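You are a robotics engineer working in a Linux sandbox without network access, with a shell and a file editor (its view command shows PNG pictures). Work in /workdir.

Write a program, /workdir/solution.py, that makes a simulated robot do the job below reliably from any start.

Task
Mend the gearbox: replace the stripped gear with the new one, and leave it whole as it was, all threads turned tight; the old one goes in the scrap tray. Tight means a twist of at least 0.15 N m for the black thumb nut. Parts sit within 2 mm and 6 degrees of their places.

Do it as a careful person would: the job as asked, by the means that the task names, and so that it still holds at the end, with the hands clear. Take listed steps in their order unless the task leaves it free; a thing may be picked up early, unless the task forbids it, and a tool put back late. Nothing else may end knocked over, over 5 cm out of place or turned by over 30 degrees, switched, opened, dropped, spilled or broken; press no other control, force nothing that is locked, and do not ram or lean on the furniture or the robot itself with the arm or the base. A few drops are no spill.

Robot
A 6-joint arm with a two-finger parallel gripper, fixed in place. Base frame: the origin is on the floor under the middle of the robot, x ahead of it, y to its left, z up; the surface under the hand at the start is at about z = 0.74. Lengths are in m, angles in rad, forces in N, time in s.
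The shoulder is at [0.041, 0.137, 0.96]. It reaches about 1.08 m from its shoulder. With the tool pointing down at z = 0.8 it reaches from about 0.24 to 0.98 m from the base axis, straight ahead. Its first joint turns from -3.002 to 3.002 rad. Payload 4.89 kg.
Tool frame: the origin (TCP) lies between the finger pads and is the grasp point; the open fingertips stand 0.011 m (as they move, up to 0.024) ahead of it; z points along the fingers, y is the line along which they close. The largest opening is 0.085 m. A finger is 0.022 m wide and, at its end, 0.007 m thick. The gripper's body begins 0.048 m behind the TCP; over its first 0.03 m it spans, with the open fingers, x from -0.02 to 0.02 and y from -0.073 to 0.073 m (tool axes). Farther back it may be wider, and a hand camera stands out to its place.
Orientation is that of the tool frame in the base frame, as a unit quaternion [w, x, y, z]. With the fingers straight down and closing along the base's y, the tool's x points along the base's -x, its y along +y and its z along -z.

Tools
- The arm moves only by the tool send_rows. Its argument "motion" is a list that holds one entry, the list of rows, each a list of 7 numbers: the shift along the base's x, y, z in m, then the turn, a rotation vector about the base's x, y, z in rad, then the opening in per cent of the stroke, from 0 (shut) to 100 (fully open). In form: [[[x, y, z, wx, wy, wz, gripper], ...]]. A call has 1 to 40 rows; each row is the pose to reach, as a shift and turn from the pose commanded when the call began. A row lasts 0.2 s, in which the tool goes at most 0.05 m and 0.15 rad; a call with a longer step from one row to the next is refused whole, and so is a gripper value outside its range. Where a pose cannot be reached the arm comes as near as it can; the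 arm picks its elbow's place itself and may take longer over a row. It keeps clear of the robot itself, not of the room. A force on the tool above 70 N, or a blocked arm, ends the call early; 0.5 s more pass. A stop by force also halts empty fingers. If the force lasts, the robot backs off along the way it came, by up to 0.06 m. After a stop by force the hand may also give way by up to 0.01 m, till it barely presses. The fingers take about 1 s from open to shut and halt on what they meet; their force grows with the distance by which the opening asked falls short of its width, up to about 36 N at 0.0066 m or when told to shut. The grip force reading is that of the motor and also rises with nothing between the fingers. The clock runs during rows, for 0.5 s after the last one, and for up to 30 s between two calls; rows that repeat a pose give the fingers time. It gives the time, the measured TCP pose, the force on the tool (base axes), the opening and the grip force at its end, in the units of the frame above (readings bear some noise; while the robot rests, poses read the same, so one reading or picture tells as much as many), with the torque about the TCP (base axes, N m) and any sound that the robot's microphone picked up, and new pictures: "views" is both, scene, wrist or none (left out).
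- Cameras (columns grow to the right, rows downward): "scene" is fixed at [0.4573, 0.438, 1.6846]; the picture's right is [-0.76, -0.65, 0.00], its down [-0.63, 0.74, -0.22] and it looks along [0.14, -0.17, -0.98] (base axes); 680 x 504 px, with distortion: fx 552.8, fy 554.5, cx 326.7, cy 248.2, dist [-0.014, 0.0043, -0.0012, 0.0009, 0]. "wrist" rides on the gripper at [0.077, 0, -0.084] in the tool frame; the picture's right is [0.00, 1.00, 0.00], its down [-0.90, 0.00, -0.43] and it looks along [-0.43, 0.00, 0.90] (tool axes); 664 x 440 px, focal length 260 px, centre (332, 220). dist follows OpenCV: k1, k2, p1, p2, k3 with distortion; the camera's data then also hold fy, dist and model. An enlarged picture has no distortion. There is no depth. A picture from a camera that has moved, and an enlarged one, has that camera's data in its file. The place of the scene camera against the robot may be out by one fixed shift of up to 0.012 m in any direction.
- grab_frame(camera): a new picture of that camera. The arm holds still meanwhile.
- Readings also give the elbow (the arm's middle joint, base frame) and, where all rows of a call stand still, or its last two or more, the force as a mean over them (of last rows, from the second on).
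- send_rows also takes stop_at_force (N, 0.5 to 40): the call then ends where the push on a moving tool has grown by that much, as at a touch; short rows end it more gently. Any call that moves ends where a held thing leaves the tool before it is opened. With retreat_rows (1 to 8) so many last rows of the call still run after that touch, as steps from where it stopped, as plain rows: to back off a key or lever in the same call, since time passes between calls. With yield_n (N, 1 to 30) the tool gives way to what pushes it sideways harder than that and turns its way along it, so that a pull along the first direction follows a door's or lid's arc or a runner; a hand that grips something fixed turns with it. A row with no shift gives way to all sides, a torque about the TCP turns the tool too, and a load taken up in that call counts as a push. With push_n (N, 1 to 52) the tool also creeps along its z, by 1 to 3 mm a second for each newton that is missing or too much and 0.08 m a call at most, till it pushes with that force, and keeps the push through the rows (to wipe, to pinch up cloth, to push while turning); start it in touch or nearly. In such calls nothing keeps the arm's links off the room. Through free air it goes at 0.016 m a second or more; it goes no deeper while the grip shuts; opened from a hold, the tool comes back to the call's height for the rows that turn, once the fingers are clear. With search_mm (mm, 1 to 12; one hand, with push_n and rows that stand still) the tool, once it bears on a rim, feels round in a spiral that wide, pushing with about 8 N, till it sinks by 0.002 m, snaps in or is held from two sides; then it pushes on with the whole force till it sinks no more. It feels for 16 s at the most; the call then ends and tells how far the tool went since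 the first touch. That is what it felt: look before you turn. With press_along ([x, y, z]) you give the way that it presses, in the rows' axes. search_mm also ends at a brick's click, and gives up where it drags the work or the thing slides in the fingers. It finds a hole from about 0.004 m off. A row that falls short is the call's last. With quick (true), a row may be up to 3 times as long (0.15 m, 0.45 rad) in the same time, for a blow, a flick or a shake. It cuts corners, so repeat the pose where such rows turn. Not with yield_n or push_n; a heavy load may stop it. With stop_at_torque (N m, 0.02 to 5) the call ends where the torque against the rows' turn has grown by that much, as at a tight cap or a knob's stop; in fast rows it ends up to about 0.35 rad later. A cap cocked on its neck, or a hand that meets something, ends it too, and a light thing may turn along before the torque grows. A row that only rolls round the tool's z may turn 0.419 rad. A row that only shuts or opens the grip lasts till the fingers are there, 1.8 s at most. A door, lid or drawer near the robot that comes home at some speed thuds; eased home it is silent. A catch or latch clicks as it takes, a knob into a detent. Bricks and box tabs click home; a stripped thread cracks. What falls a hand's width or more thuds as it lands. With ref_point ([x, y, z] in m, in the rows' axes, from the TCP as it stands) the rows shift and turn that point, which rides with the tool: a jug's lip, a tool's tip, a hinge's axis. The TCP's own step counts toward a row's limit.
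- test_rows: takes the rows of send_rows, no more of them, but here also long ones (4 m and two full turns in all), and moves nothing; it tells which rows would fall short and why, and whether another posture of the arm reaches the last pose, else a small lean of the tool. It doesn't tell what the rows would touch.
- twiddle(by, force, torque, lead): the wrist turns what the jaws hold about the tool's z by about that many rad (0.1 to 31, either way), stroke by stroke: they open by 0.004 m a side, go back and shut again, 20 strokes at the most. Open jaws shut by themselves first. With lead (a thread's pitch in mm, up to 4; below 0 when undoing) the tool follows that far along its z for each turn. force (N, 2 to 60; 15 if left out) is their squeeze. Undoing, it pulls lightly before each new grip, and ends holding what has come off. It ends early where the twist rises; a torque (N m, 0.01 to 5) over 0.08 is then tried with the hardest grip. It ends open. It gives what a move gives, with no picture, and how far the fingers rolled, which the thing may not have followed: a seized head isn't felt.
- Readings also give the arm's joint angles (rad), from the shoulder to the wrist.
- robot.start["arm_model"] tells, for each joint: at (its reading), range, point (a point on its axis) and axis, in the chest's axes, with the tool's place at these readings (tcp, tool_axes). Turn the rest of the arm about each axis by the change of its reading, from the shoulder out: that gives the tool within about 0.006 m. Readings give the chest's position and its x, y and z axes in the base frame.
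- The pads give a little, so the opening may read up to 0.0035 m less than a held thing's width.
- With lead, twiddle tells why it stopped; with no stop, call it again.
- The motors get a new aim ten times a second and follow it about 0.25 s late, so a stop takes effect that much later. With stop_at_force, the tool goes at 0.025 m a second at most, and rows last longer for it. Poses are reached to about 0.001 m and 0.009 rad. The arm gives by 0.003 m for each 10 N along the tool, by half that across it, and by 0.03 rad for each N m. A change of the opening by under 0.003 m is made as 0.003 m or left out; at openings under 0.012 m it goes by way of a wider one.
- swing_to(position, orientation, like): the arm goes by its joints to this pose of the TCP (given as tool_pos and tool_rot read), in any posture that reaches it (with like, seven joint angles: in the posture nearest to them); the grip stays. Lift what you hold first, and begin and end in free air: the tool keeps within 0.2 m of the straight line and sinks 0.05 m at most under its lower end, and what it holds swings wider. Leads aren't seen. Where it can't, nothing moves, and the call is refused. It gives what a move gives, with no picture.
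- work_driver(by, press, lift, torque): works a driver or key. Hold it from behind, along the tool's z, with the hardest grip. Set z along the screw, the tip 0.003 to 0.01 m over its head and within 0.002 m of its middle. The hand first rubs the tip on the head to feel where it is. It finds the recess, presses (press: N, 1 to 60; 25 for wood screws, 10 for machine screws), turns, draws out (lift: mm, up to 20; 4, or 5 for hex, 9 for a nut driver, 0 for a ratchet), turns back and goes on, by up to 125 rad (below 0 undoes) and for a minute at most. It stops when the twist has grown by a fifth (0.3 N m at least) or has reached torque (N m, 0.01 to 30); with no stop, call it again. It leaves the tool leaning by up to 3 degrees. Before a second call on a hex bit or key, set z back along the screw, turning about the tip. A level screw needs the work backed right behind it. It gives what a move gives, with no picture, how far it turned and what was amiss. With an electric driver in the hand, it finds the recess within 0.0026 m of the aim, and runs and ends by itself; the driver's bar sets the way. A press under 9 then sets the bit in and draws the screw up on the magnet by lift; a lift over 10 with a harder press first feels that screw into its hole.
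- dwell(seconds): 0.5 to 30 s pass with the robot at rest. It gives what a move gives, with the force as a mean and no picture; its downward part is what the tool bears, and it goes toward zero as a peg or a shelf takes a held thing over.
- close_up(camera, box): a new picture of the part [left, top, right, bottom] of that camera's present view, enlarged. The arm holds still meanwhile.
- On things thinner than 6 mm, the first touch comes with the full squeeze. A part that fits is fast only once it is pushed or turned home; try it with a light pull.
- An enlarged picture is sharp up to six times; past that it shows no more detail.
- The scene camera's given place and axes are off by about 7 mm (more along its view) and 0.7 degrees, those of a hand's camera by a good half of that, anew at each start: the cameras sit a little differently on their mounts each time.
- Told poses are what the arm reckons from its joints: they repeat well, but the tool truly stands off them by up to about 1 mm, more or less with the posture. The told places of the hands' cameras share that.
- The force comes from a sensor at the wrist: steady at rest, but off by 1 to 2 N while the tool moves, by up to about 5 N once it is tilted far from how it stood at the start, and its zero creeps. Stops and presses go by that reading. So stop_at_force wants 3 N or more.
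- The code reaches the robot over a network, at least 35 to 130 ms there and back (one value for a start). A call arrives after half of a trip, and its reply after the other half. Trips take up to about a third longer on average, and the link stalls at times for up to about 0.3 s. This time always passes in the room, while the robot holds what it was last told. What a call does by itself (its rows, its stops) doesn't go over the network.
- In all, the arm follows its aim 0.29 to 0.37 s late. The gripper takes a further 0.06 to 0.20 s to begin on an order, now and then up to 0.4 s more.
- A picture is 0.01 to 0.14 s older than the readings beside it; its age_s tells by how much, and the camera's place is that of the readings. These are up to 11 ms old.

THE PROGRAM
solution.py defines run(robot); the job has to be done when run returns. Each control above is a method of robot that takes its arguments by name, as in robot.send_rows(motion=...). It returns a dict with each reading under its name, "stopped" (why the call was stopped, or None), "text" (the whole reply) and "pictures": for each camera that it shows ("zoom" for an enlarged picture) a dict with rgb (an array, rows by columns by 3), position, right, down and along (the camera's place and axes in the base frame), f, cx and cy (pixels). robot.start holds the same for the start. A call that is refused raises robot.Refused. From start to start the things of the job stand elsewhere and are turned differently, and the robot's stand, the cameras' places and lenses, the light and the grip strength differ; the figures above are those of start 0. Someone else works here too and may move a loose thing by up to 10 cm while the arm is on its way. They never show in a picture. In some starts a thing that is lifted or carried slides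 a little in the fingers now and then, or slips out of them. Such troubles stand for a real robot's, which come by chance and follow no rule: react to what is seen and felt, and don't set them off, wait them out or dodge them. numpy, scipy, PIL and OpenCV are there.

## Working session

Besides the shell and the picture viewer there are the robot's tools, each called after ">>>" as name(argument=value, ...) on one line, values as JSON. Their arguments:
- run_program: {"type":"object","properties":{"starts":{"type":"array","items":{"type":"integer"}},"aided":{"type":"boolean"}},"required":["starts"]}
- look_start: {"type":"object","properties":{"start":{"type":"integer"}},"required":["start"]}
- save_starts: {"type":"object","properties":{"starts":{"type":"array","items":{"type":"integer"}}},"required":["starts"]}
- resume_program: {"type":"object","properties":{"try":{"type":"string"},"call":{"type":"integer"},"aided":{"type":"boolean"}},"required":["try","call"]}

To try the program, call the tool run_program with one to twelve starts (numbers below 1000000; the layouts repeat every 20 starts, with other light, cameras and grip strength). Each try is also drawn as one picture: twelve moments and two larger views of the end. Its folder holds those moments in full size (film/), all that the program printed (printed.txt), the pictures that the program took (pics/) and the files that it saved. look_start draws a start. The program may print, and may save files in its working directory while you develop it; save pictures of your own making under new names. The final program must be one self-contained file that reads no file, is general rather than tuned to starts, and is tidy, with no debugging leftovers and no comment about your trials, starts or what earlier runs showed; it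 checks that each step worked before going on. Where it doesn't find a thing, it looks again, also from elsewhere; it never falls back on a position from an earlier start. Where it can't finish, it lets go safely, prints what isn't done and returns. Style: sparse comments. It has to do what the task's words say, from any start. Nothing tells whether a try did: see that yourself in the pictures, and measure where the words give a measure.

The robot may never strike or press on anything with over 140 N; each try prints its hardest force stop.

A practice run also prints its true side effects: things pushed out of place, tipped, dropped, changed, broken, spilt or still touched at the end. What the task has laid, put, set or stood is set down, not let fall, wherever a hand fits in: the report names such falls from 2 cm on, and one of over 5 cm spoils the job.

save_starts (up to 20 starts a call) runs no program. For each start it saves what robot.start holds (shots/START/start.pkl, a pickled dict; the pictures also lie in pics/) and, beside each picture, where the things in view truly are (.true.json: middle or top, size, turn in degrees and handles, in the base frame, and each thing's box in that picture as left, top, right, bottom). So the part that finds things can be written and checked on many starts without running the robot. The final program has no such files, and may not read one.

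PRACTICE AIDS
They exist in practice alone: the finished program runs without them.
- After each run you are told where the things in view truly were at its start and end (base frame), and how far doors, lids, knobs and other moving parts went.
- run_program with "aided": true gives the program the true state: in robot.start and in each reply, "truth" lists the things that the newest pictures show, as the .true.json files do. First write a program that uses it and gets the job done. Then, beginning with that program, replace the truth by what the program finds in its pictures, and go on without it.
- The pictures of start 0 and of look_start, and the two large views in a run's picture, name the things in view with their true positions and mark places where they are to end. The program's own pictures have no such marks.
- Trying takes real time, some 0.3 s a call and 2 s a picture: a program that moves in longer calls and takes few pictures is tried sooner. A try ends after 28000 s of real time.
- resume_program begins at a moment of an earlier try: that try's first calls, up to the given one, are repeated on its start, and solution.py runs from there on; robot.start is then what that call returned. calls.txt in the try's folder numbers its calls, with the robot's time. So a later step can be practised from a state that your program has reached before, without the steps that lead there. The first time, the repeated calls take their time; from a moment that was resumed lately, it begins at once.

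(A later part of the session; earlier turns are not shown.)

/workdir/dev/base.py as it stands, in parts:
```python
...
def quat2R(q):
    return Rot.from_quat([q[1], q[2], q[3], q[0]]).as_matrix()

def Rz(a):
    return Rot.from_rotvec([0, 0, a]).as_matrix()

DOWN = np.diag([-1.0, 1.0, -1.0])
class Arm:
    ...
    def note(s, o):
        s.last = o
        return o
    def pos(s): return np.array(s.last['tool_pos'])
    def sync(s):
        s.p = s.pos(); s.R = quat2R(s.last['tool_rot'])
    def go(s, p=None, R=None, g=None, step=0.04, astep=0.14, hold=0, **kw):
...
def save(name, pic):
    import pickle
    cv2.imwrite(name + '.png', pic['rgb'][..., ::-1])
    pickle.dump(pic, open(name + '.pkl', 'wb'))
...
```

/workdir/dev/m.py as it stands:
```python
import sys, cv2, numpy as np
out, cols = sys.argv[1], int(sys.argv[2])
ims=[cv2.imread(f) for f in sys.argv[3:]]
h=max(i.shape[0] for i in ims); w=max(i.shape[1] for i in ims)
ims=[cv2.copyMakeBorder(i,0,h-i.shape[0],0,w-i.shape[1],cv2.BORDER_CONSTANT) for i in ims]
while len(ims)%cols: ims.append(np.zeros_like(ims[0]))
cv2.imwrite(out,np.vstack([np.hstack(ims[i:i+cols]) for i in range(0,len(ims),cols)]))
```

View /tmp/m.png

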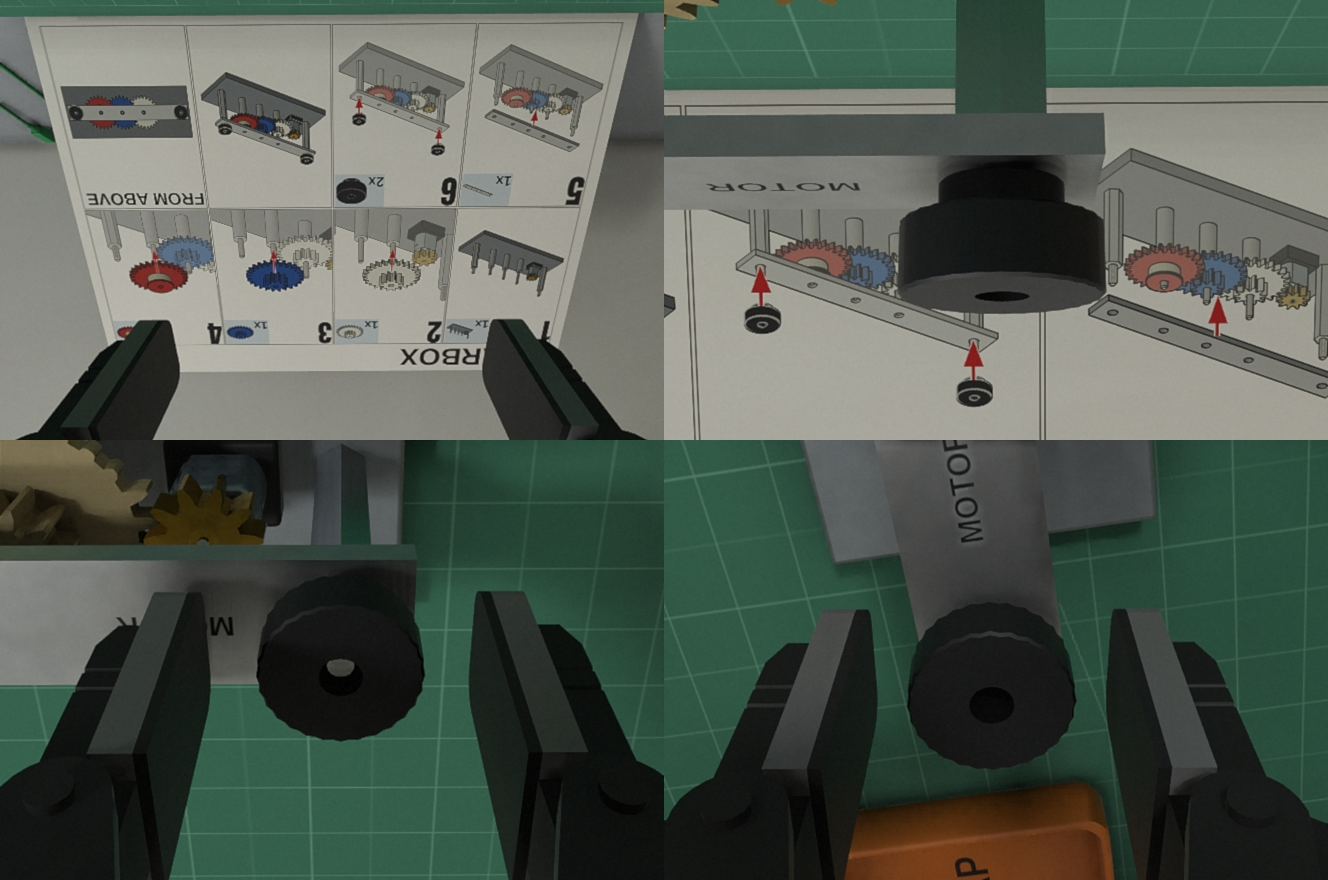

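```bash
cd /workdir; cat >> dev/base.py <<'EOF'
def short(o):
    return ' | '.join(l for l in o['text'].split('\n') if not l.startswith(('chest','elbow','joint angles')))
tilt = lambda t: Rot.from_rotvec([0, t, 0]).as_matrix()
def zoom(a, name, P, k):
    p = a.pos(); R = quat2R(a.last['tool_rot'])
    d = R.T @ (np.array(P) - p) - [0.076, 0, -0.0847]
    al = np.array([-0.4297, 0, 0.9029]); dn = np.array([-0.9029, 0, -0.4297])
    u = 332 + 260.4 * d[1] / (d @ al); v = 220 + 260.4 * (d @ dn) / (d @ al)
    w, h = 332 / k, 220 / k
    u = np.clip(u, w, 664 - w); v = np.clip(v, h, 440 - h)
    z = a.r.close_up(camera='wrist', box=[int(u - w), int(v - h), int(u + w), int(v + h)])
    save(name, z['pictures']['zoom'])
    return z
def tr(o, *names):
    return [(t['name'], t['centre'], t.get('yaw', t.get('now')), t.get('tilt')) for t in o.get('truth', []) if any(n in t['name'] for n in names) and 'centre' in t]
EOF
cat > dev/e3.py <<'EOF'
import time
def run(robot):
    a = Arm(robot)
    t0 = time.time()
    for k, (y, py) in enumerate([(0.39, 0.44), (0.21, 0.16)]):
        a.go([a.p[0], a.p[1], 0.92], g=50)
        a.go([0.667, y, 0.92], DOWN, g=50)
        o = a.go([0.667, y, 0.853], step=0.01); print(short(o))
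        for i in range(5):
            o = robot.twiddle(by=-31, force=30, lead=-1.0)
            print(time.time() - t0, short(o), tr(o, 'nut'))
            a.note(o); a.sync()
            if o['grip_width'] < 0.028: break
        a.g = 0
        z = zoom(a, f'off{k}', a.p - [0, 0, 0.015], 3); print(tr(z, 'nut'))
        o = a.go(a.p + [0, 0, 0.03], step=0.005); print(short(o))
        a.go([0.55, py, 0.9], DOWN)
        z = zoom(a, f'held{k}', a.p - [0, 0, 0.015], 3); print(tr(z, 'nut'))
        a.go([0.55, py, 0.785])
        o = a.go([0.55, py, 0.77], step=0.002, stop_at_force=4); print(short(o))
        a.go(g=50, hold=2)
        a.go([0.55, py, 0.83])
        z = zoom(a, f'put{k}', [0.55, py, 0.76], 4); print(tr(z, 'nut'))
    a.go([0.55, 0.2, 0.92])
    print(time.time() - t0)
EOF
cat dev/base.py dev/e3.py > solution.py
```

```text
(no output)
```

>>> run_program(starts=[0], aided=true)

```text
start 0: the program ran to its end; ended at 419 s after 31 calls; force stops 0; side effects: none; picture: runs/004_start0/film.png
truly, at the start (base frame, m): new gear middle [0.605, 0.108, 0.757], turned -41.0 degrees; blue gear middle [0.667, 0.29, 0.806], turned -90.0 degrees; red drum gear middle [0.667, 0.253, 0.813], turned -90.0 degrees; top bar middle [0.667, 0.3, 0.824], turned -90.0 degrees; black thumb nut middle [0.667, 0.39, 0.834], turned -90.0 degrees; black thumb nut middle [0.667, 0.21, 0.834], turned -90.0 degrees; stripped gear middle [0.668, 0.326, 0.799], turned -90.0 degrees; scrap top [0.692, 0.545, 0.753], turned -90.0 degrees; motor pinion middle [0.667, 0.363, 0.794], turned to -0.0 degrees (shut 0.0, open 360.0); gearbox frame middle [0.667, 0.3, 0.793], turned -90.0 degrees; gearbox project board middle [0.682, 0.3, 0.75], turned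 -90.0 degrees
truly, at the end (base frame, m): new gear middle [0.605, 0.108, 0.757], turned -41.0 degrees; blue gear middle [0.667, 0.29, 0.806], turned -90.0 degrees; red drum gear middle [0.667, 0.254, 0.813], turned -90.0 degrees; top bar middle [0.667, 0.3, 0.824], turned -90.0 degrees; black thumb nut middle [0.551, 0.44, 0.756], turned -90.0 degrees; black thumb nut middle [0.55, 0.16, 0.756], turned -91.0 degrees; stripped gear middle [0.668, 0.327, 0.799], turned -90.0 degrees; scrap top [0.692, 0.545, 0.753], turned -90.0 degrees; gearbox frame middle [0.667, 0.3, 0.793], turned -90.0 degrees; motor pinion middle [0.667, 0.363, 0.794], turned to 0.0 degrees (shut 0.0, open 360.0); gearbox project board middle [0.682, 0.3, 0.75], turned -90.0 degrees; scrap tray middle [0.692, 0.545, 0.759], turned -90.0 degrees; gearbox leaflet middle [0.95, 0.3, 0.873], turned -90.0 degrees
truly, parts that move: motor pinion turns from 0 (shut) to 360 (open) degrees: -0 at the start, -0 to -0 on the way, 0 at the end
, [0.667, 0.21, 0.834], -90.0, 0)]
t: 214.8 | tool_pos: [0.6665, 0.2104, 0.8528] | tool_rot: [-0.001, -0.001, 1.0, 0.002] | contact_force: [-0.1, 0.3, 0.9] | wrist_torque: [-0.03, -0.03, 0.0] | grip_width: 0.0428 | grip_force: 0.1 | joints allow a turn about the tool's z of: [2.793, -3.142]
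393.44459319114685 t: 281.9 | tool_pos: [0.6671, 0.2106, 0.8559] | tool_rot: [0.005, 0.984, -0.18, -0.001] | contact_force: [-0.3, 0.2, 0.3] | mean force: [-0.08, 0.32, 0.21] | wrist_torque: [-0.03, -0.06, 0.0] | grip_width: 0.0376 | grip_force: 0.0 | fingers rolled: -15.359 | strokes: 6 [('black thumb nut', [0.551, 0.44, 0.756], -90.0, 0), ('black thumb nut', [0.667, 0.21, 0.836], 69.0, 0)]
461.85986399650574 t: 344.2 | tool_pos: [0.6673, 0.2102, 0.8591] | tool_rot: [0.002, 0.983, -0.182, 0.002] | contact_force: [-0.6, 0.3, 0.5] | mean force: [-0.53, 0.32, 0.19] | wrist_torque: [-0.07, -0.12, 0.0] | grip_width: 0.0381 | grip_force: 0.1 | fingers rolled: -12.566 | strokes: 5 [('black thumb nut', [0.551, 0.44, 0.756], -90.0, 0), ('black thumb nut', [0.667, 0.21, 0.838], 68.0, 0)]
537.2072200775146 t: 404.5 | tool_pos: [0.6663, 0.2104, 0.8669] | tool_rot: [-0.005, 0.983, -0.183, 0.002] | contact_force: [-0.2, 0.5, 0.2] | wrist_torque: [-0.08, -0.04, 0.03] | grip_width: 0.0248 | grip_force: 35.6 | fingers rolled: -12.566 | strokes: 5 | stopped: it has come off its thread and is still held [('black thumb nut', [0.551, 0.44, 0.756], -90.0, 0), ('black thumb nut', [0.667, 0.21, 0.845], 68.0, 0)]
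[('black thumb nut', [0.551, 0.44, 0.756], -90.0, 0), ('black thumb nut', [0.667, 0.21, 0.845], 68.0, 0)]
t: 406.6 | tool_pos: [0.6663, 0.21, 0.8968] | tool_rot: [-0.005, 0.983, -0.183, 0.002] | contact_force: [-0.2, 0.6, 0.2] | wrist_torque: [-0.11, -0.04, -0.01] | grip_width: 0.0248 | grip_force: 35.5 | joints allow a turn about the tool's z of: [5.585, -0.349]
[('black thumb nut', [0.551, 0.44, 0.756], -90.0, 0), ('black thumb nut', [0.55, 0.159, 0.878], -91.0, 1)]
t: 414.5 | tool_pos: [0.5504, 0.1598, 0.778] | tool_rot: [0.0, 0.0, 1.0, 0.001] | contact_force: [-0.1, 1.2, 0.9] | wrist_torque: [-0.21, -0.01, 0.0] | grip_width: 0.0248 | grip_force: 35.7 | joints allow a turn about the tool's z of: [2.967, -2.967] | stopped in row 6: the force on the tool changed by as much as was asked; the commanded pose now lies on the row's line, as far along as the tool got
[('black thumb nut', [0.551, 0.44, 0.756], -90.0, 0), ('black thumb nut', [0.55, 0.16, 0.756], -91.0, 0)]
550.5777821540833
```

```bash
cd /workdir/runs/004_start0; cut -c1-620 printed.txt; tail -1 calls.txt; python3 ../../dev/m.py /tmp/m.png 3 off0.png held0.png put0.png off1.png held1.png put1.png
```

```text
t: 5.3 | tool_pos: [0.6669, 0.3906, 0.8527] | tool_rot: [0.001, -0.001, 1.0, 0.0] | contact_force: [0.4, 0.4, 0.2] | wrist_torque: [-0.06, 0.05, -0.01] | grip_width: 0.0428 | grip_force: 0.0 | joints allow a turn about the tool's z of: [2.618, -3.316]
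108.61036014556885 t: 73.1 | tool_pos: [0.6673, 0.3905, 0.8568] | tool_rot: [0.006, 0.996, -0.091, -0.006] | contact_force: [0.1, 0.4, 0.1] | mean force: [-0.01, 0.04, 0.16] | wrist_torque: [-0.06, 0.0, 0.01] | grip_width: 0.0367 | grip_force: 0.1 | fingers rolled: -15.533 | strokes: 6 [('black thumb nut', [0.667, 0.39, 0.836], 80.0, 0), ('black thumb nut', [0.667, 0.21, 0.834], -90.0, 0)]
194.89253497123718 t: 135.8 | tool_pos: [0.6672, 0.3905, 0.8592] | tool_rot: [0.007, 0.996, -0.093, -0.003] | contact_force: [-0.1, 0.0, 0.8] | mean force: [-0.1, 0.31, 0.43] | wrist_torque: [-0.01, -0.03, 0.02] | grip_width: 0.0381 | grip_force: 0.1 | fingers rolled: -12.566 | strokes: 5 [('black thumb nut', [0.667, 0.39, 0.838], 80.0, 0), ('black thumb nut', [0.667, 0.21, 0.834], -90.0, 0)]
268.5539171695709 t: 196.0 | tool_pos: [0.6672, 0.3906, 0.8657] | tool_rot: [0.005, 0.996, -0.093, 0.002] | contact_force: [-0.3, 0.7, 0.4] | wrist_torque: [-0.08, -0.1, -0.01] | grip_width: 0.0248 | grip_force: 35.9 | fingers rolled: -12.566 | strokes: 5 | stopped: it has come off its thread and is still held [('black thumb nut', [0.667, 0.39, 0.846], 80.0, 2), ('black thumb nut', [0.667, 0.21, 0.834], -90.0, 0)]
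[('black thumb nut', [0.667, 0.39, 0.846], 80.0, 2), ('black thumb nut', [0.667, 0.21, 0.834], -90.0, 0)]
t: 198.2 | tool_pos: [0.6667, 0.3902, 0.8957] | tool_rot: [0.005, 0.996, -0.093, 0.002] | contact_force: [0.2, 0.3, -0.3] | wrist_torque: [-0.05, 0.01, 0.0] | grip_width: 0.0248 | grip_force: 36.0 | joints allow a turn about the tool's z of: [5.585, -0.349]
[('black thumb nut', [0.55, 0.44, 0.88], -90.0, 1), ('black thumb nut', [0.667, 0.21, 0.834], -90.0, 0)]
t: 206.5 | tool_pos: [0.5499, 0.4403, 0.7762] | tool_rot: [0.0, 0.0, 1.0, -0.001] | contact_force: [-0.2, 0.4, 0.6] | wrist_torque: [-0.06, -0.08, 0.03] | grip_width: 0.0248 | grip_force: 36.3 | joints allow a turn about the tool's z of: [2.443, -3.491] | stopped in row 7: the force on the tool changed by as much as was asked; the commanded pose now lies on the row's line, as far along as the tool got
[('black thumb nut', [0.551, 0.44, 0.756], -90.0, 0), ('black thumb nut', [0.667, 0.21, 0.834], -90.0, 0)]
t: 214.8 | tool_pos: [0.6665, 0.2104, 0.8528] | tool_rot: [-0.001, -0.001, 1.0, 0.002] | contact_force: [-0.1, 0.3, 0.9] | wrist_torque: [-0.03, -0.03, 0.0] | grip_width: 0.0428 | grip_force: 0.1 | joints allow a turn about the tool's z of: [2.793, -3.142]
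393.44459319114685 t: 281.9 | tool_pos: [0.6671, 0.2106, 0.8559] | tool_rot: [0.005, 0.984, -0.18, -0.001] | contact_force: [-0.3, 0.2, 0.3] | mean force: [-0.08, 0.32, 0.21] | wrist_torque: [-0.03, -0.06, 0.0] | grip_width: 0.0376 | grip_force: 0.0 | fingers rolled: -15.359 | strokes: 6 [('black thumb nut', [0.551, 0.44, 0.756], -90.0, 0), ('black thumb nut', [0.667, 0.21, 0.836], 69.0, 0)]
461.85986399650574 t: 344.2 | tool_pos: [0.6673, 0.2102, 0.8591] | tool_rot: [0.002, 0.983, -0.182, 0.002] | contact_force: [-0.6, 0.3, 0.5] | mean force: [-0.53, 0.32, 0.19] | wrist_torque: [-0.07, -0.12, 0.0] | grip_width: 0.0381 | grip_force: 0.1 | fingers rolled: -12.566 | strokes: 5 [('black thumb nut', [0.551, 0.44, 0.756], -90.0, 0), ('black thumb nut', [0.667, 0.21, 0.838], 68.0, 0)]
537.2072200775146 t: 404.5 | tool_pos: [0.6663, 0.2104, 0.8669] | tool_rot: [-0.005, 0.983, -0.183, 0.002] | contact_force: [-0.2, 0.5, 0.2] | wrist_torque: [-0.08, -0.04, 0.03] | grip_width: 0.0248 | grip_force: 35.6 | fingers rolled: -12.566 | strokes: 5 | stopped: it has come off its thread and is still held [('black thumb nut', [0.551, 0.44, 0.756], -90.0, 0), ('black thumb nut', [0.667, 0.21, 0.845], 68.0, 0)]
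[('black thumb nut', [0.551, 0.44, 0.756], -90.0, 0), ('black thumb nut', [0.667, 0.21, 0.845], 68.0, 0)]
t: 406.6 | tool_pos: [0.6663, 0.21, 0.8968] | tool_rot: [-0.005, 0.983, -0.183, 0.002] | contact_force: [-0.2, 0.6, 0.2] | wrist_torque: [-0.11, -0.04, -0.01] | grip_width: 0.0248 | grip_force: 35.5 | joints allow a turn about the tool's z of: [5.585, -0.349]
[('black thumb nut', [0.551, 0.44, 0.756], -90.0, 0), ('black thumb nut', [0.55, 0.159, 0.878], -91.0, 1)]
t: 414.5 | tool_pos: [0.5504, 0.1598, 0.778] | tool_rot: [0.0, 0.0, 1.0, 0.001] | contact_force: [-0.1, 1.2, 0.9] | wrist_torque: [-0.21, -0.01, 0.0] | grip_width: 0.0248 | grip_force: 35.7 | joints allow a turn about the tool's z of: [2.967, -2.967] | stopped in row 6: the force on the tool changed by as much as was asked; the commanded pose now lies on the row's line, as far along as the tool got
[('black thumb nut', [0.551, 0.44, 0.756], -90.0, 0), ('black thumb nut', [0.55, 0.16, 0.756], -91.0, 0)]
550.5777821540833
31 418.5 s send_rows
```

View /tmp/m.png

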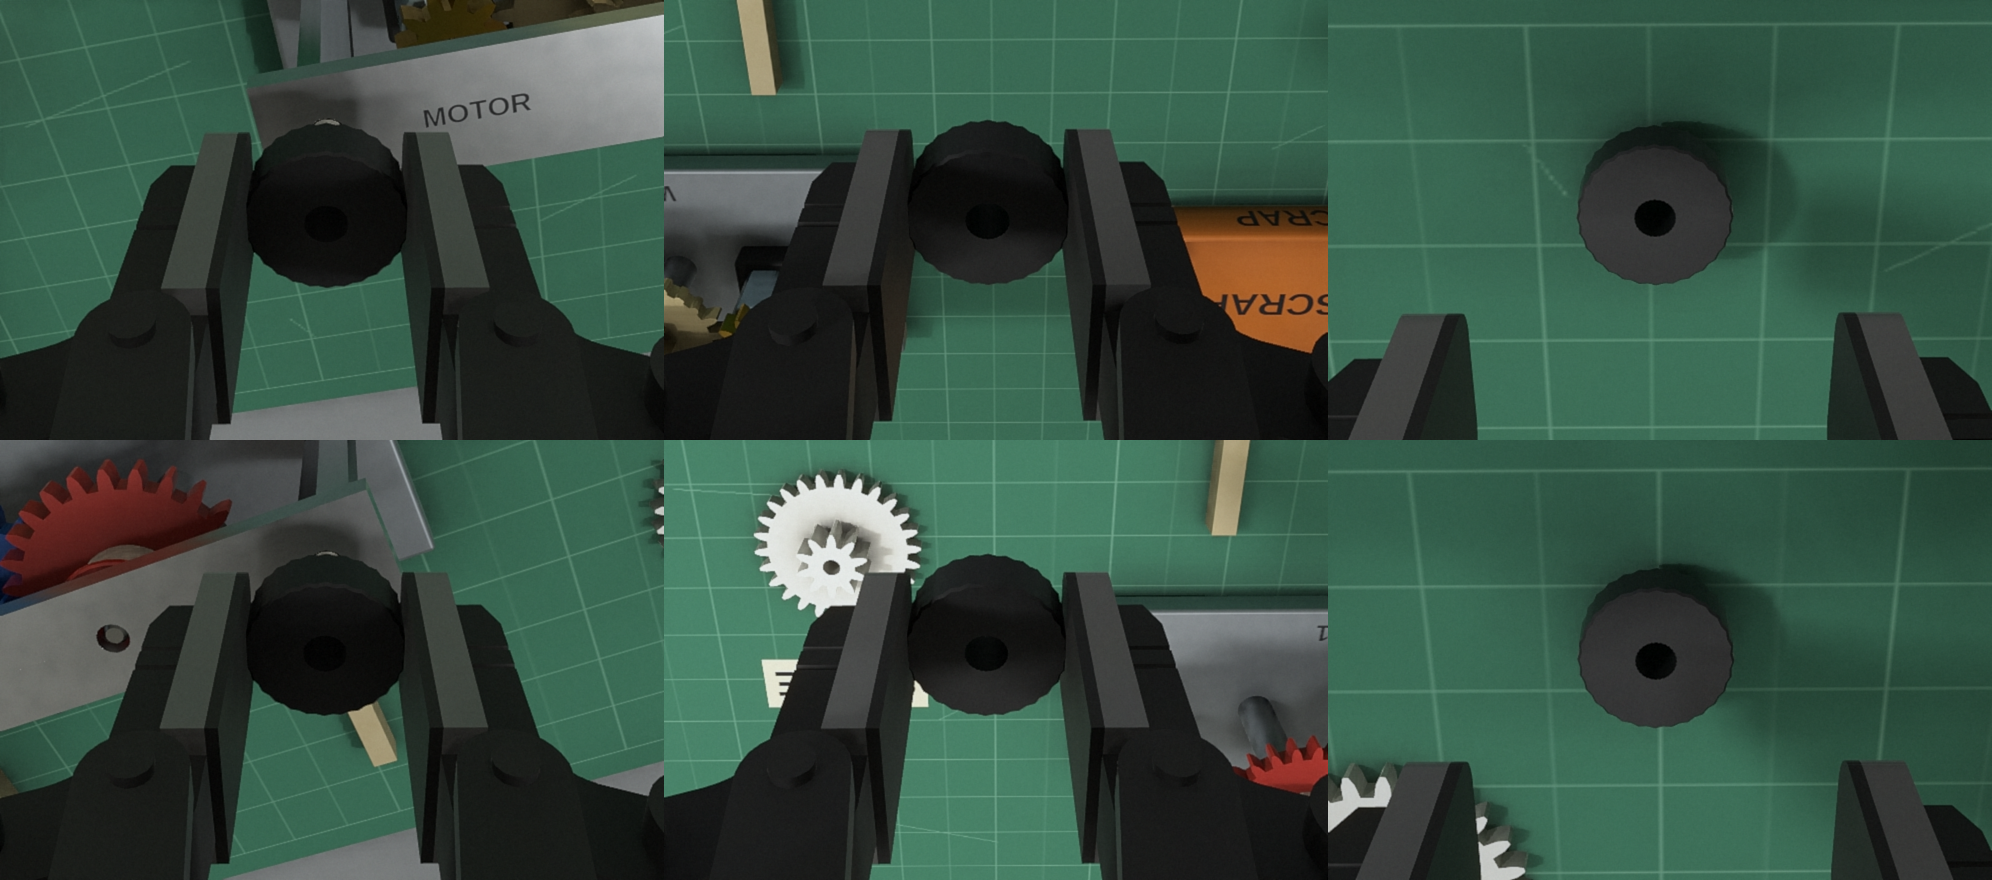

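```bash
cd /workdir; cat > dev/e4.py <<'EOF'
def run(robot):
    a = Arm(robot)
    W = Rz(np.pi/2) @ DOWN   # tool x = -y = +u
    def err(o):
        return np.round((np.array(o['tool_pos']) - a.p) * 1e3, 1), np.round(Rot.from_matrix(quat2R(o['tool_rot']) @ a.R.T).as_rotvec() * 1e3, 0)
    for k, yaw in enumerate([0, 1.57, 2.8, -1.57, -2.4]):
        if k == 3: a.go([0.667, 0.29, 0.90], DOWN, g=100, astep=0.4, quick=True)
        o = a.go([0.667, 0.29, 0.90], Rz(yaw) @ DOWN, g=100, astep=0.14)
        print('cal', k, err(o))
        zoom(a, f'cal{k}', [0.667, 0.29, 0.827], 2.4)
    a.go([0.667, 0.3, 0.9], W, g=50)
    o = a.go([0.667, 0.3, 0.86], W); print(err(o))
    o = a.go(hold=3); print('hold', err(o))
    for i in range(3):
        d = np.array(o['tool_pos']) - a.p; w = Rot.from_matrix(quat2R(o['tool_rot']) @ a.R.T).as_rotvec()
        o = a.note(robot.send_rows(motion=[[[*map(float, -d), *map(float, -w), 50]]])); print('corr', err(o))
    o = a.go([0.667, 0.3, 0.841], W, step=0.01); print(err(o))
    o = a.go(g=0); print(short(o))
    zoom(a, 'bar_grip', [0.667, 0.3, 0.827], 1.5)
    o = a.go([0.667, 0.3, 0.87], step=0.005, stop_at_force=10); print(short(o))
    z = zoom(a, 'bar_up', [0.667, 0.3, 0.85], 1.0); print(tr(z, 'bar'))
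    a.go([0.572, 0.3, 0.87]); a.go([0.572, 0.3, 0.79])
    o = a.go([0.572, 0.3, 0.775], step=0.002, stop_at_force=4); print(short(o))
    a.go(g=50); a.go([0.572, 0.3, 0.89])
    z = zoom(a, 'bar_put', [0.572, 0.3, 0.766], 1.0); print(tr(z, 'bar'))
    a.go([0.667, 0.3, 0.89], DOWN, g=100)
    z = zoom(a, 'open', [0.667, 0.3, 0.81], 1.8)
    a.go([0.61, 0.27, 0.85], tilt(-0.75) @ DOWN); zoom(a, 'openside', [0.667, 0.27, 0.81], 3.5)
    a.go([0.667, 0.2535, 0.89], W, g=50)
    z = zoom(a, 'red', [0.667, 0.2535, 0.815], 3.5)
EOF
cat dev/base.py dev/e4.py > solution.py
```

```text
(no output)
```

>>> resume_program(try="004_start0", call=31, aided=true)

```text
start 0: the program crashed; ended at 437 s after 15 calls; force stops 0; side effects: none; picture: runs/005_start0/film.png
truly, at the start (base frame, m): new gear middle [0.605, 0.108, 0.757], turned -41.0 degrees; blue gear middle [0.667, 0.29, 0.806], turned -90.0 degrees; red drum gear middle [0.667, 0.253, 0.813], turned -90.0 degrees; top bar middle [0.667, 0.3, 0.824], turned -90.0 degrees; black thumb nut middle [0.667, 0.39, 0.834], turned -90.0 degrees; black thumb nut middle [0.667, 0.21, 0.834], turned -90.0 degrees; stripped gear middle [0.668, 0.326, 0.799], turned -90.0 degrees; scrap top [0.692, 0.545, 0.753], turned -90.0 degrees; motor pinion middle [0.667, 0.363, 0.794], turned to -0.0 degrees (shut 0.0, open 360.0); gearbox frame middle [0.667, 0.3, 0.793], turned -90.0 degrees; gearbox project board middle [0.682, 0.3, 0.75], turned -90.0 degrees
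truly, at the end (base frame, m): new gear middle [0.605, 0.108, 0.757], turned -41.0 degrees; blue gear middle [0.667, 0.29, 0.806], turned -90.0 degrees; red drum gear middle [0.667, 0.254, 0.813], turned -90.0 degrees; top bar middle [0.667, 0.3, 0.824], turned -90.0 degrees; black thumb nut middle [0.551, 0.44, 0.756], turned -90.0 degrees; black thumb nut middle [0.55, 0.16, 0.756], turned -91.0 degrees; stripped gear middle [0.668, 0.327, 0.799], turned -90.0 degrees; scrap top [0.692, 0.545, 0.753], turned -90.0 degrees; motor pinion middle [0.667, 0.363, 0.794], turned to 0.0 degrees (shut 0.0, open 360.0); gearbox frame middle [0.667, 0.3, 0.793], turned -90.0 degrees; gearbox project board middle [0.682, 0.3, 0.75], turned -90.0 degrees; gearbox leaflet middle [0.95, 0.3, 0.873], turned -90.0 degrees; scrap tray middle [0.692, 0.545, 0.759], turned -90.0 degrees; green lead middle [0.939, -0.005, 0.743]
truly, parts that move: motor pinion turns from 0 (shut) to 360 (open) degrees: -0 at the start, -0 to -0 on the way, 0 at the end
cal 0 (array([ 0.2, -0.5, -0.9]), array([-4.,  6.,  0.]))
cal 1 (array([ 0.2, -0.7, -0.8]), array([-7., -1., -2.]))
cal 2 (array([ 0.1, -0.5, -0.8]), array([-2.,  0., -2.]))
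cal 3 (array([ 0.4, -0.9, -0.7]), array([ 3.,  0., -4.]))
cal 4 (array([ 0.4, -1. , -0.7]), array([ 5., -2., -1.]))
(array([ 0.6, -9.3, -0.3]), array([  -2.,   -5., 1898.]))
hold (array([ 0.4, -9.3, -0.3]), array([  -2.,   -5., 1898.]))
Traceback (most recent call last):
  File "solution.py", line 76, in run
    o = a.note(robot.send_rows(motion=[[[*map(float, -d), *map(float, -w), 50]]])); print('corr', err(o))
               ~~~~~~~~~~~~~~~^^^^^^^^^^^^^^^^^^^^^^^^^^^^^^^^^^^^^^^^^^^^^^^^^^^
Refused: row 1 steps farther than a row can; nothing moved
```

```bash
cd /workdir/runs/005*; cut -c1-330 printed.txt; tail -1 calls.txt; python3 ../../dev/m.py /tmp/m.png 3 cal0.png bar_grip.png bar_put.png open.png openside.png red.png
```

```text
cal 0 (array([ 0.2, -0.5, -0.9]), array([-4.,  6.,  0.]))
cal 1 (array([ 0.2, -0.7, -0.8]), array([-7., -1., -2.]))
cal 2 (array([ 0.1, -0.5, -0.8]), array([-2.,  0., -2.]))
cal 3 (array([ 0.4, -0.9, -0.7]), array([ 3.,  0., -4.]))
cal 4 (array([ 0.4, -1. , -0.7]), array([ 5., -2., -1.]))
(array([ 0.6, -9.3, -0.3]), array([  -2.,   -5., 1898.]))
hold (array([ 0.4, -9.3, -0.3]), array([  -2.,   -5., 1898.]))
Traceback (most recent call last):
  File "solution.py", line 76, in run
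    o = a.note(robot.send_rows(motion=[[[*map(float, -d), *map(float, -w), 50]]])); print('corr', err(o))
               ~~~~~~~~~~~~~~~^^^^^^^^^^^^^^^^^^^^^^^^^^^^^^^^^^^^^^^^^^^^^^^^^^^
Refused: row 1 steps farther than a row can; nothing moved
45 436.9 s send_rows[ WARN:0@0.010] global loadsave.cpp:275 findDecoder imread_('bar_grip.png'): can't open/read file: check file path/integrity
[ WARN:0@0.010] global loadsave.cpp:275 findDecoder imread_('bar_put.png'): can't open/read file: check file path/integrity
[ WARN:0@0.010] global loadsave.cpp:275 findDecoder imread_('open.png'): can't open/read file: check file path/integrity
[ WARN:0@0.010] global loadsave.cpp:275 findDecoder imread_('openside.png'): can't open/read file: check file path/integrity
[ WARN:0@0.010] global loadsave.cpp:275 findDecoder imread_('red.png'): can't open/read file: check file path/integrity
Traceback (most recent call last):
  File "/workdir/runs/005_start0/../../dev/m.py", line 4, in <module>
    h=max(i.shape[0] for i in ims); w=max(i.shape[1] for i in ims)
  File "/workdir/runs/005_start0/../../dev/m.py", line 4, in <genexpr>
    h=max(i.shape[0] for i in ims); w=max(i.shape[1] for i in ims)
          ^^^^^^^
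AttributeError: 'NoneType' object has no attribute 'shape'
```

View /tmp/m.png

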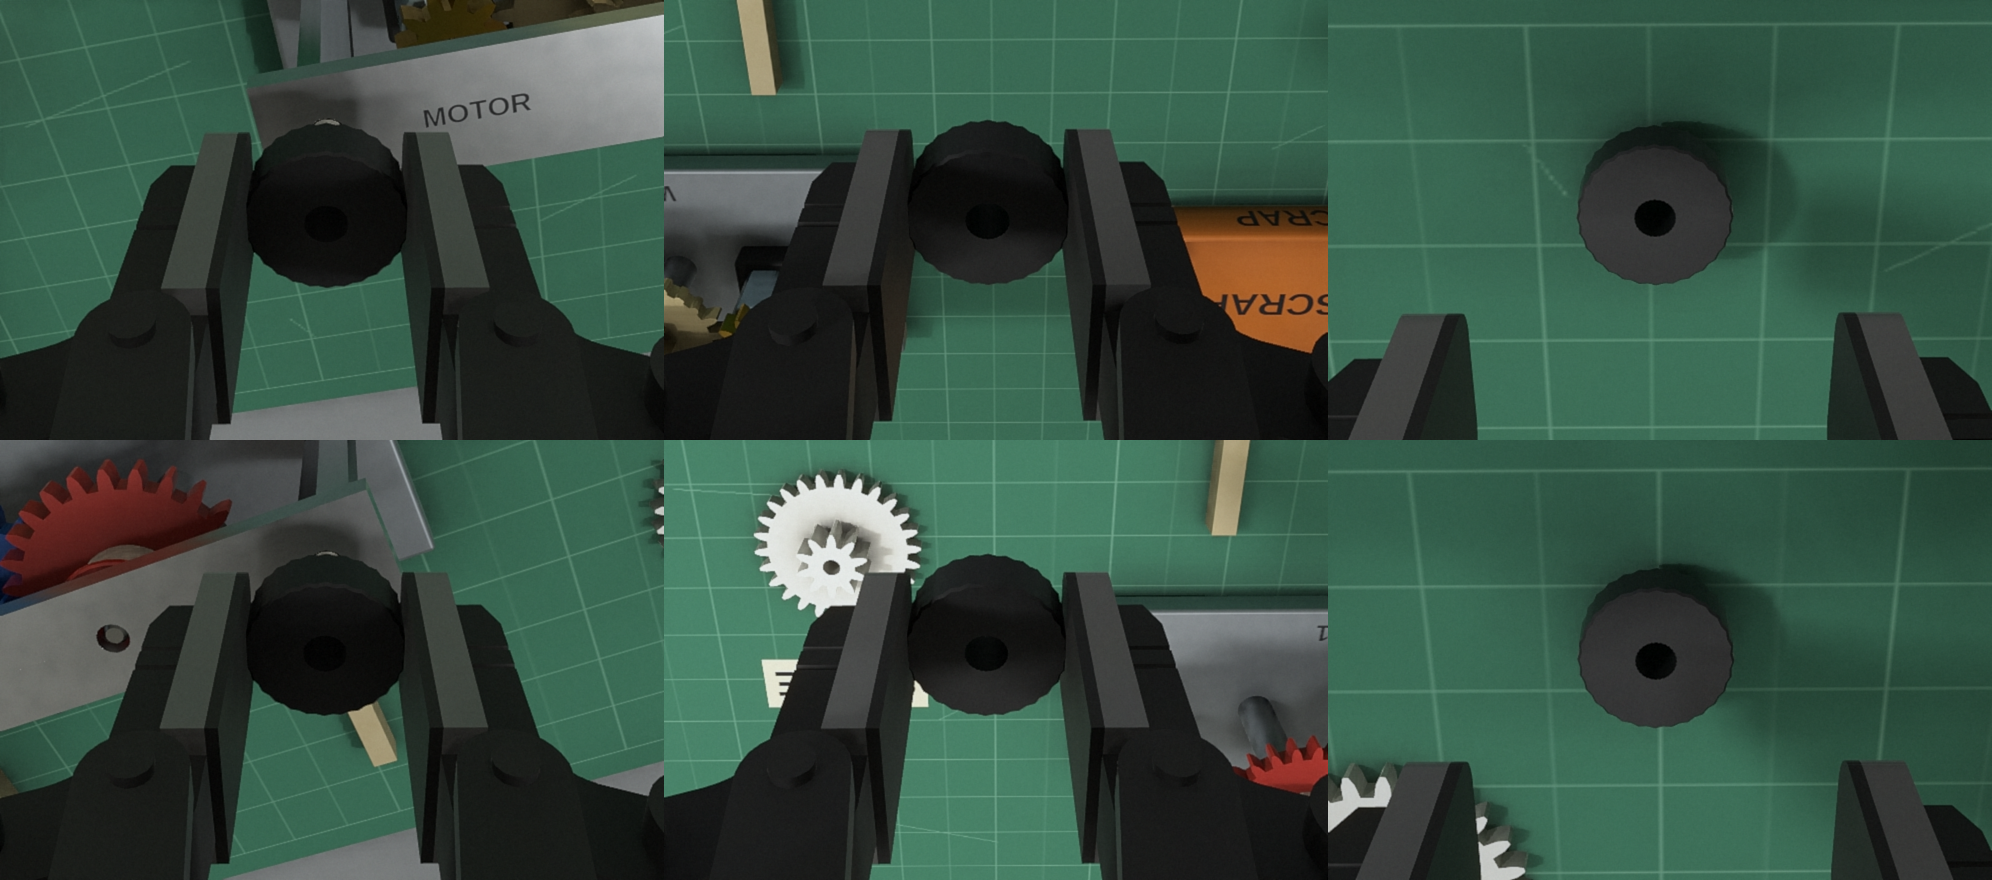

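```bash
cd /workdir; rm /tmp/m.png; sed -i 's/    a.go(\[0.667, 0.3, 0.9\], W, g=50)/    a.go([0.667, 0.3, 0.9], DOWN, g=50); a.go([0.667, 0.3, 0.9], W, g=50)/' dev/e4.py
cat dev/base.py dev/e4.py > solution.py
```

```text
(no output)
```

>>> resume_program(try="004_start0", call=31, aided=true)

```text
start 0: the program ran to its end; ended at 465 s after 35 calls; force stops 0; side effects: none; picture: runs/006_start0/film.png
truly, at the start (base frame, m): new gear middle [0.605, 0.108, 0.757], turned -41.0 degrees; blue gear middle [0.667, 0.29, 0.806], turned -90.0 degrees; red drum gear middle [0.667, 0.253, 0.813], turned -90.0 degrees; top bar middle [0.667, 0.3, 0.824], turned -90.0 degrees; black thumb nut middle [0.667, 0.39, 0.834], turned -90.0 degrees; black thumb nut middle [0.667, 0.21, 0.834], turned -90.0 degrees; stripped gear middle [0.668, 0.326, 0.799], turned -90.0 degrees; scrap top [0.692, 0.545, 0.753], turned -90.0 degrees; motor pinion middle [0.667, 0.363, 0.794], turned to -0.0 degrees (shut 0.0, open 360.0); gearbox frame middle [0.667, 0.3, 0.793], turned -90.0 degrees; gearbox project board middle [0.682, 0.3, 0.75], turned -90.0 degrees
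truly, at the end (base frame, m): new gear middle [0.605, 0.108, 0.757], turned -41.0 degrees; blue gear middle [0.667, 0.29, 0.806], turned -90.0 degrees; red drum gear middle [0.667, 0.254, 0.813], turned -90.0 degrees; top bar middle [0.572, 0.3, 0.76], turned -90.0 degrees; black thumb nut middle [0.551, 0.44, 0.756], turned -90.0 degrees; black thumb nut middle [0.55, 0.16, 0.756], turned -91.0 degrees; stripped gear middle [0.668, 0.327, 0.799], turned -90.0 degrees; scrap top [0.692, 0.545, 0.753], turned -90.0 degrees; gearbox frame middle [0.667, 0.3, 0.793], turned -90.0 degrees; motor pinion middle [0.667, 0.363, 0.794], turned to 0.0 degrees (shut 0.0, open 360.0); gearbox project board middle [0.682, 0.3, 0.75], turned -90.0 degrees; gearbox leaflet middle [0.95, 0.3, 0.873], turned -90.0 degrees; scrap tray middle [0.692, 0.545, 0.759], turned -90.0 degrees; green lead middle [0.939, -0.005, 0.743]
truly, parts that move: motor pinion turns from 0 (shut) to 360 (open) degrees: -0 at the start, -0 to -0 on the way, 0 at the end
cal 0 (array([ 0.2, -0.5, -0.9]), array([-4.,  6.,  0.]))
cal 1 (array([ 0.2, -0.7, -0.8]), array([-7., -1., -2.]))
cal 2 (array([ 0.1, -0.5, -0.8]), array([-2.,  0., -2.]))
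cal 3 (array([ 0.4, -0.9, -0.7]), array([ 3.,  0., -4.]))
cal 4 (array([ 0.4, -1. , -0.7]), array([ 5., -2., -1.]))
(array([ 0. , -0.2, -0.8]), array([-6.,  3., -3.]))
hold (array([ 0.1, -0.2, -0.5]), array([-6.,  3., -3.]))
corr (array([ 0.1, -0.2, -0.4]), array([ 1., -4.,  6.]))
corr (array([ 0.2, -0.5,  0.8]), array([ 1., -4., -3.]))
corr (array([-0.4,  0.4, -0.4]), array([ 1.,  7., -3.]))
(array([-0.2,  0.5, -0.4]), array([ 1.,  7., -3.]))
t: 447.7 | tool_pos: [0.6668, 0.3005, 0.8407] | tool_rot: [-0.002, -0.706, 0.708, 0.003] | contact_force: [-0.8, 0.5, 0.8] | mean force: [-0.63, 0.54, 0.67] | wrist_torque: [-0.09, -0.13, 0.01] | grip_width: 0.024 | grip_force: 35.7 | joints allow a turn about the tool's z of: [4.363, -1.745]
t: 449.6 | tool_pos: [0.667, 0.2998, 0.8696] | tool_rot: [-0.002, -0.706, 0.708, 0.003] | contact_force: [-1.0, 0.7, -0.4] | wrist_torque: [-0.13, -0.15, -0.01] | grip_width: 0.024 | grip_force: 35.8 | joints allow a turn about the tool's z of: [4.363, -1.745]
[('top bar', [0.667, 0.299, 0.853], -90.0, 0)]
t: 454.3 | tool_pos: [0.5721, 0.3003, 0.7769] | tool_rot: [-0.002, -0.706, 0.708, 0.003] | contact_force: [-0.3, 0.4, 0.8] | wrist_torque: [-0.11, -0.09, 0.02] | grip_width: 0.024 | grip_force: 36.1 | joints allow a turn about the tool's z of: [4.189, -1.745] | stopped in row 8: the force on the tool changed by as much as was asked; the commanded pose now lies on the row's line, as far along as the tool got
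[('top bar', [0.572, 0.3, 0.76], -90.0, 0)]
```

```bash
cd /workdir/runs/006*; tail -1 calls.txt; python3 ../../dev/m.py /tmp/m.png 3 cal0.png bar_grip.png bar_put.png open.png openside.png red.png
```

```text
66 465.1 s close_up
```

View /tmp/m.png

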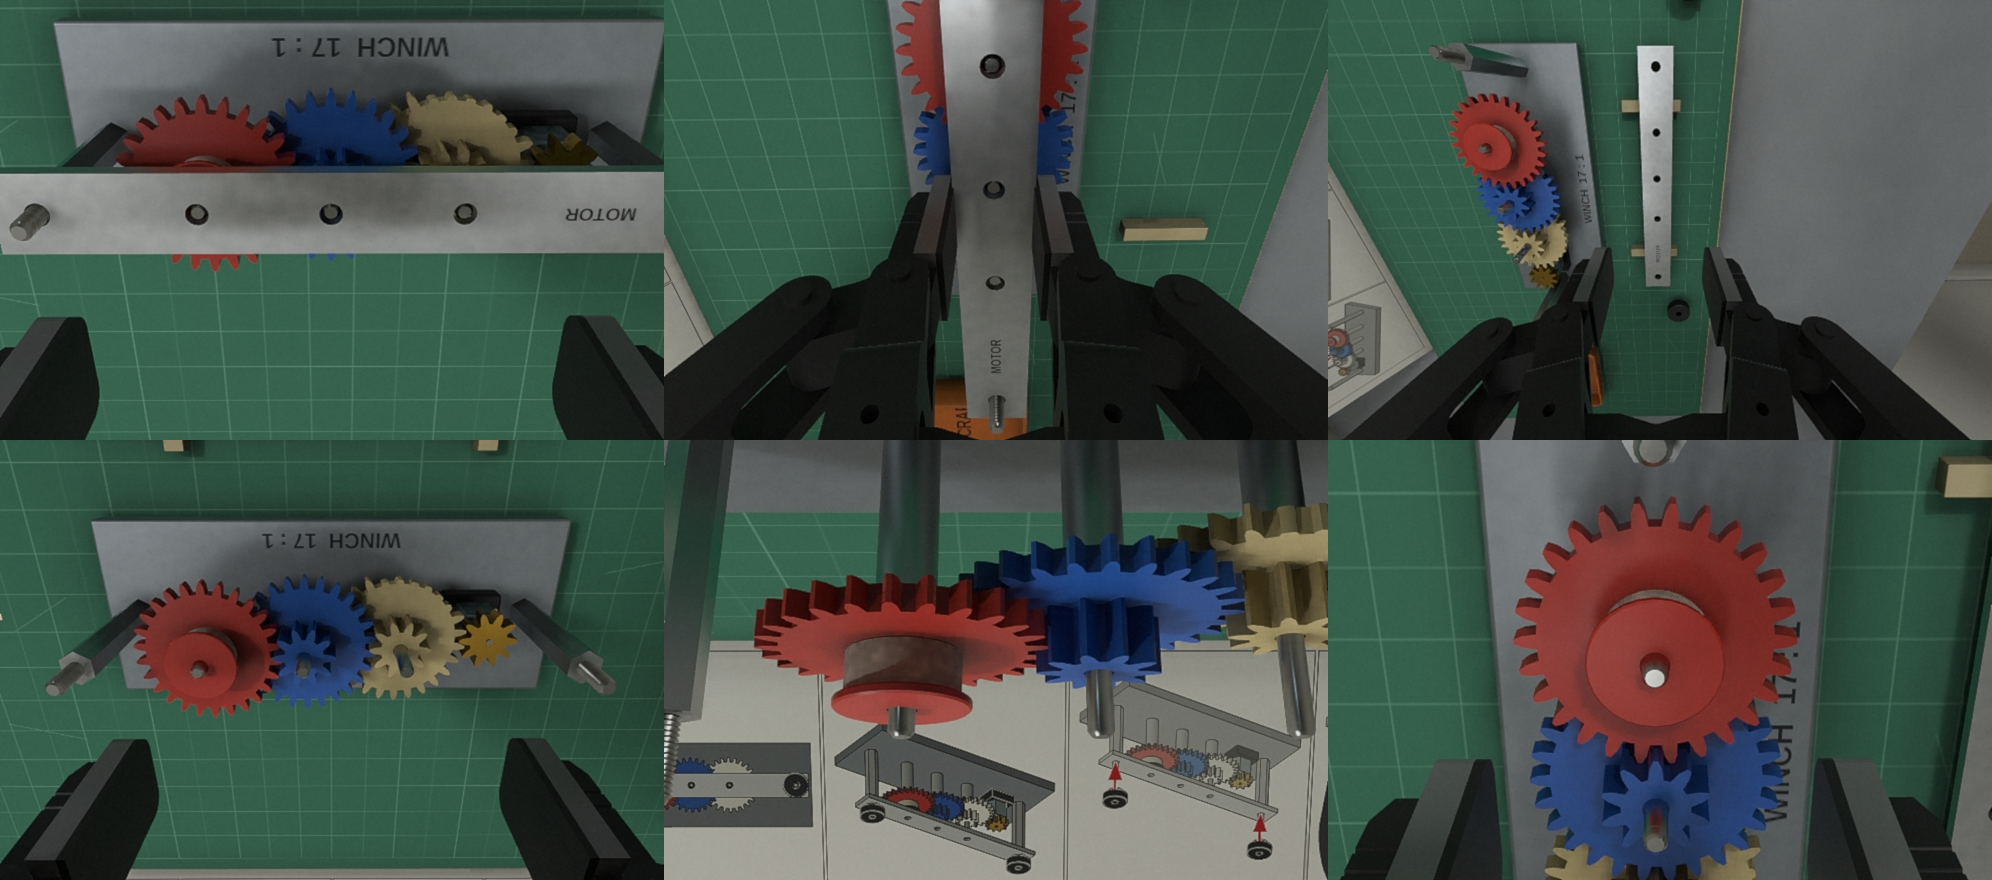

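```bash
cd /workdir; rm /tmp/m.png; cat > dev/e5.py <<'EOF'
def sh(o):
    return (o['t'], o['tool_pos'], o['contact_force'], o['grip_width'], o['grip_force'], o['stopped'], [l for l in o['text'].split('\n') if l.startswith(('sound','heard')) or 'sound' in l])
def run(robot):
    a = Arm(robot)
    W = Rz(np.pi/2) @ DOWN
    X = 0.667
    def take(name, y, z, g, to, zt):
        a.go([X, y, 0.89], W, g=g)
        a.go([X, y, z], step=0.015)
        o = a.go(g=0); print(name, sh(o))
        z_ = zoom(a, name + '_grip', [X, y, z - 0.02], 2.4); print(tr(z_, name, 'pinion'))
        o = a.go([X, y, 0.875], step=0.008, stop_at_force=12); print(sh(o))
        z_ = zoom(a, name + '_up', [X, y, 0.855], 2.4); print(tr(z_, name, 'pinion'))
        a.go([*to, 0.875]); a.go([*to, zt + 0.01])
        o = a.go([*to, zt - 0.005], step=0.002, stop_at_force=4); print(sh(o))
        a.go(g=g); a.go([*to, 0.84])
        z_ = zoom(a, name + '_put', [*to, 0.76], 3.5); print(tr(z_, name))
        a.go([*to, 0.89])
    take('red', 0.2535, 0.8255, 82, (0.76, 0.22), 0.7695)
    take('blue', 0.29, 0.829, 45, (0.76, 0.31), 0.780)
    take('stripped', 0.3265, 0.822, 45, (0.692, 0.545), 0.784)
    a.go([0.667, 0.3, 0.89], g=100); zoom(a, 'bare1', [0.667, 0.3, 0.82], 1.8)
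    a.go([0.667, 0.3, 0.89], DOWN, g=100); zoom(a, 'bare0', [0.667, 0.3, 0.81], 1.8)
    a.go([0.62, 0.33, 0.85], tilt(-0.75) @ DOWN); zoom(a, 'bareside', [0.667, 0.35, 0.81], 3)
    a.go([0.605, 0.108, 0.89], W, g=45)
    a.go([0.605, 0.108, 0.84]); zoom(a, 'new', [0.605, 0.108, 0.76], 4)
EOF
cat dev/base.py dev/e5.py > solution.py
```

```text
(no output)
```

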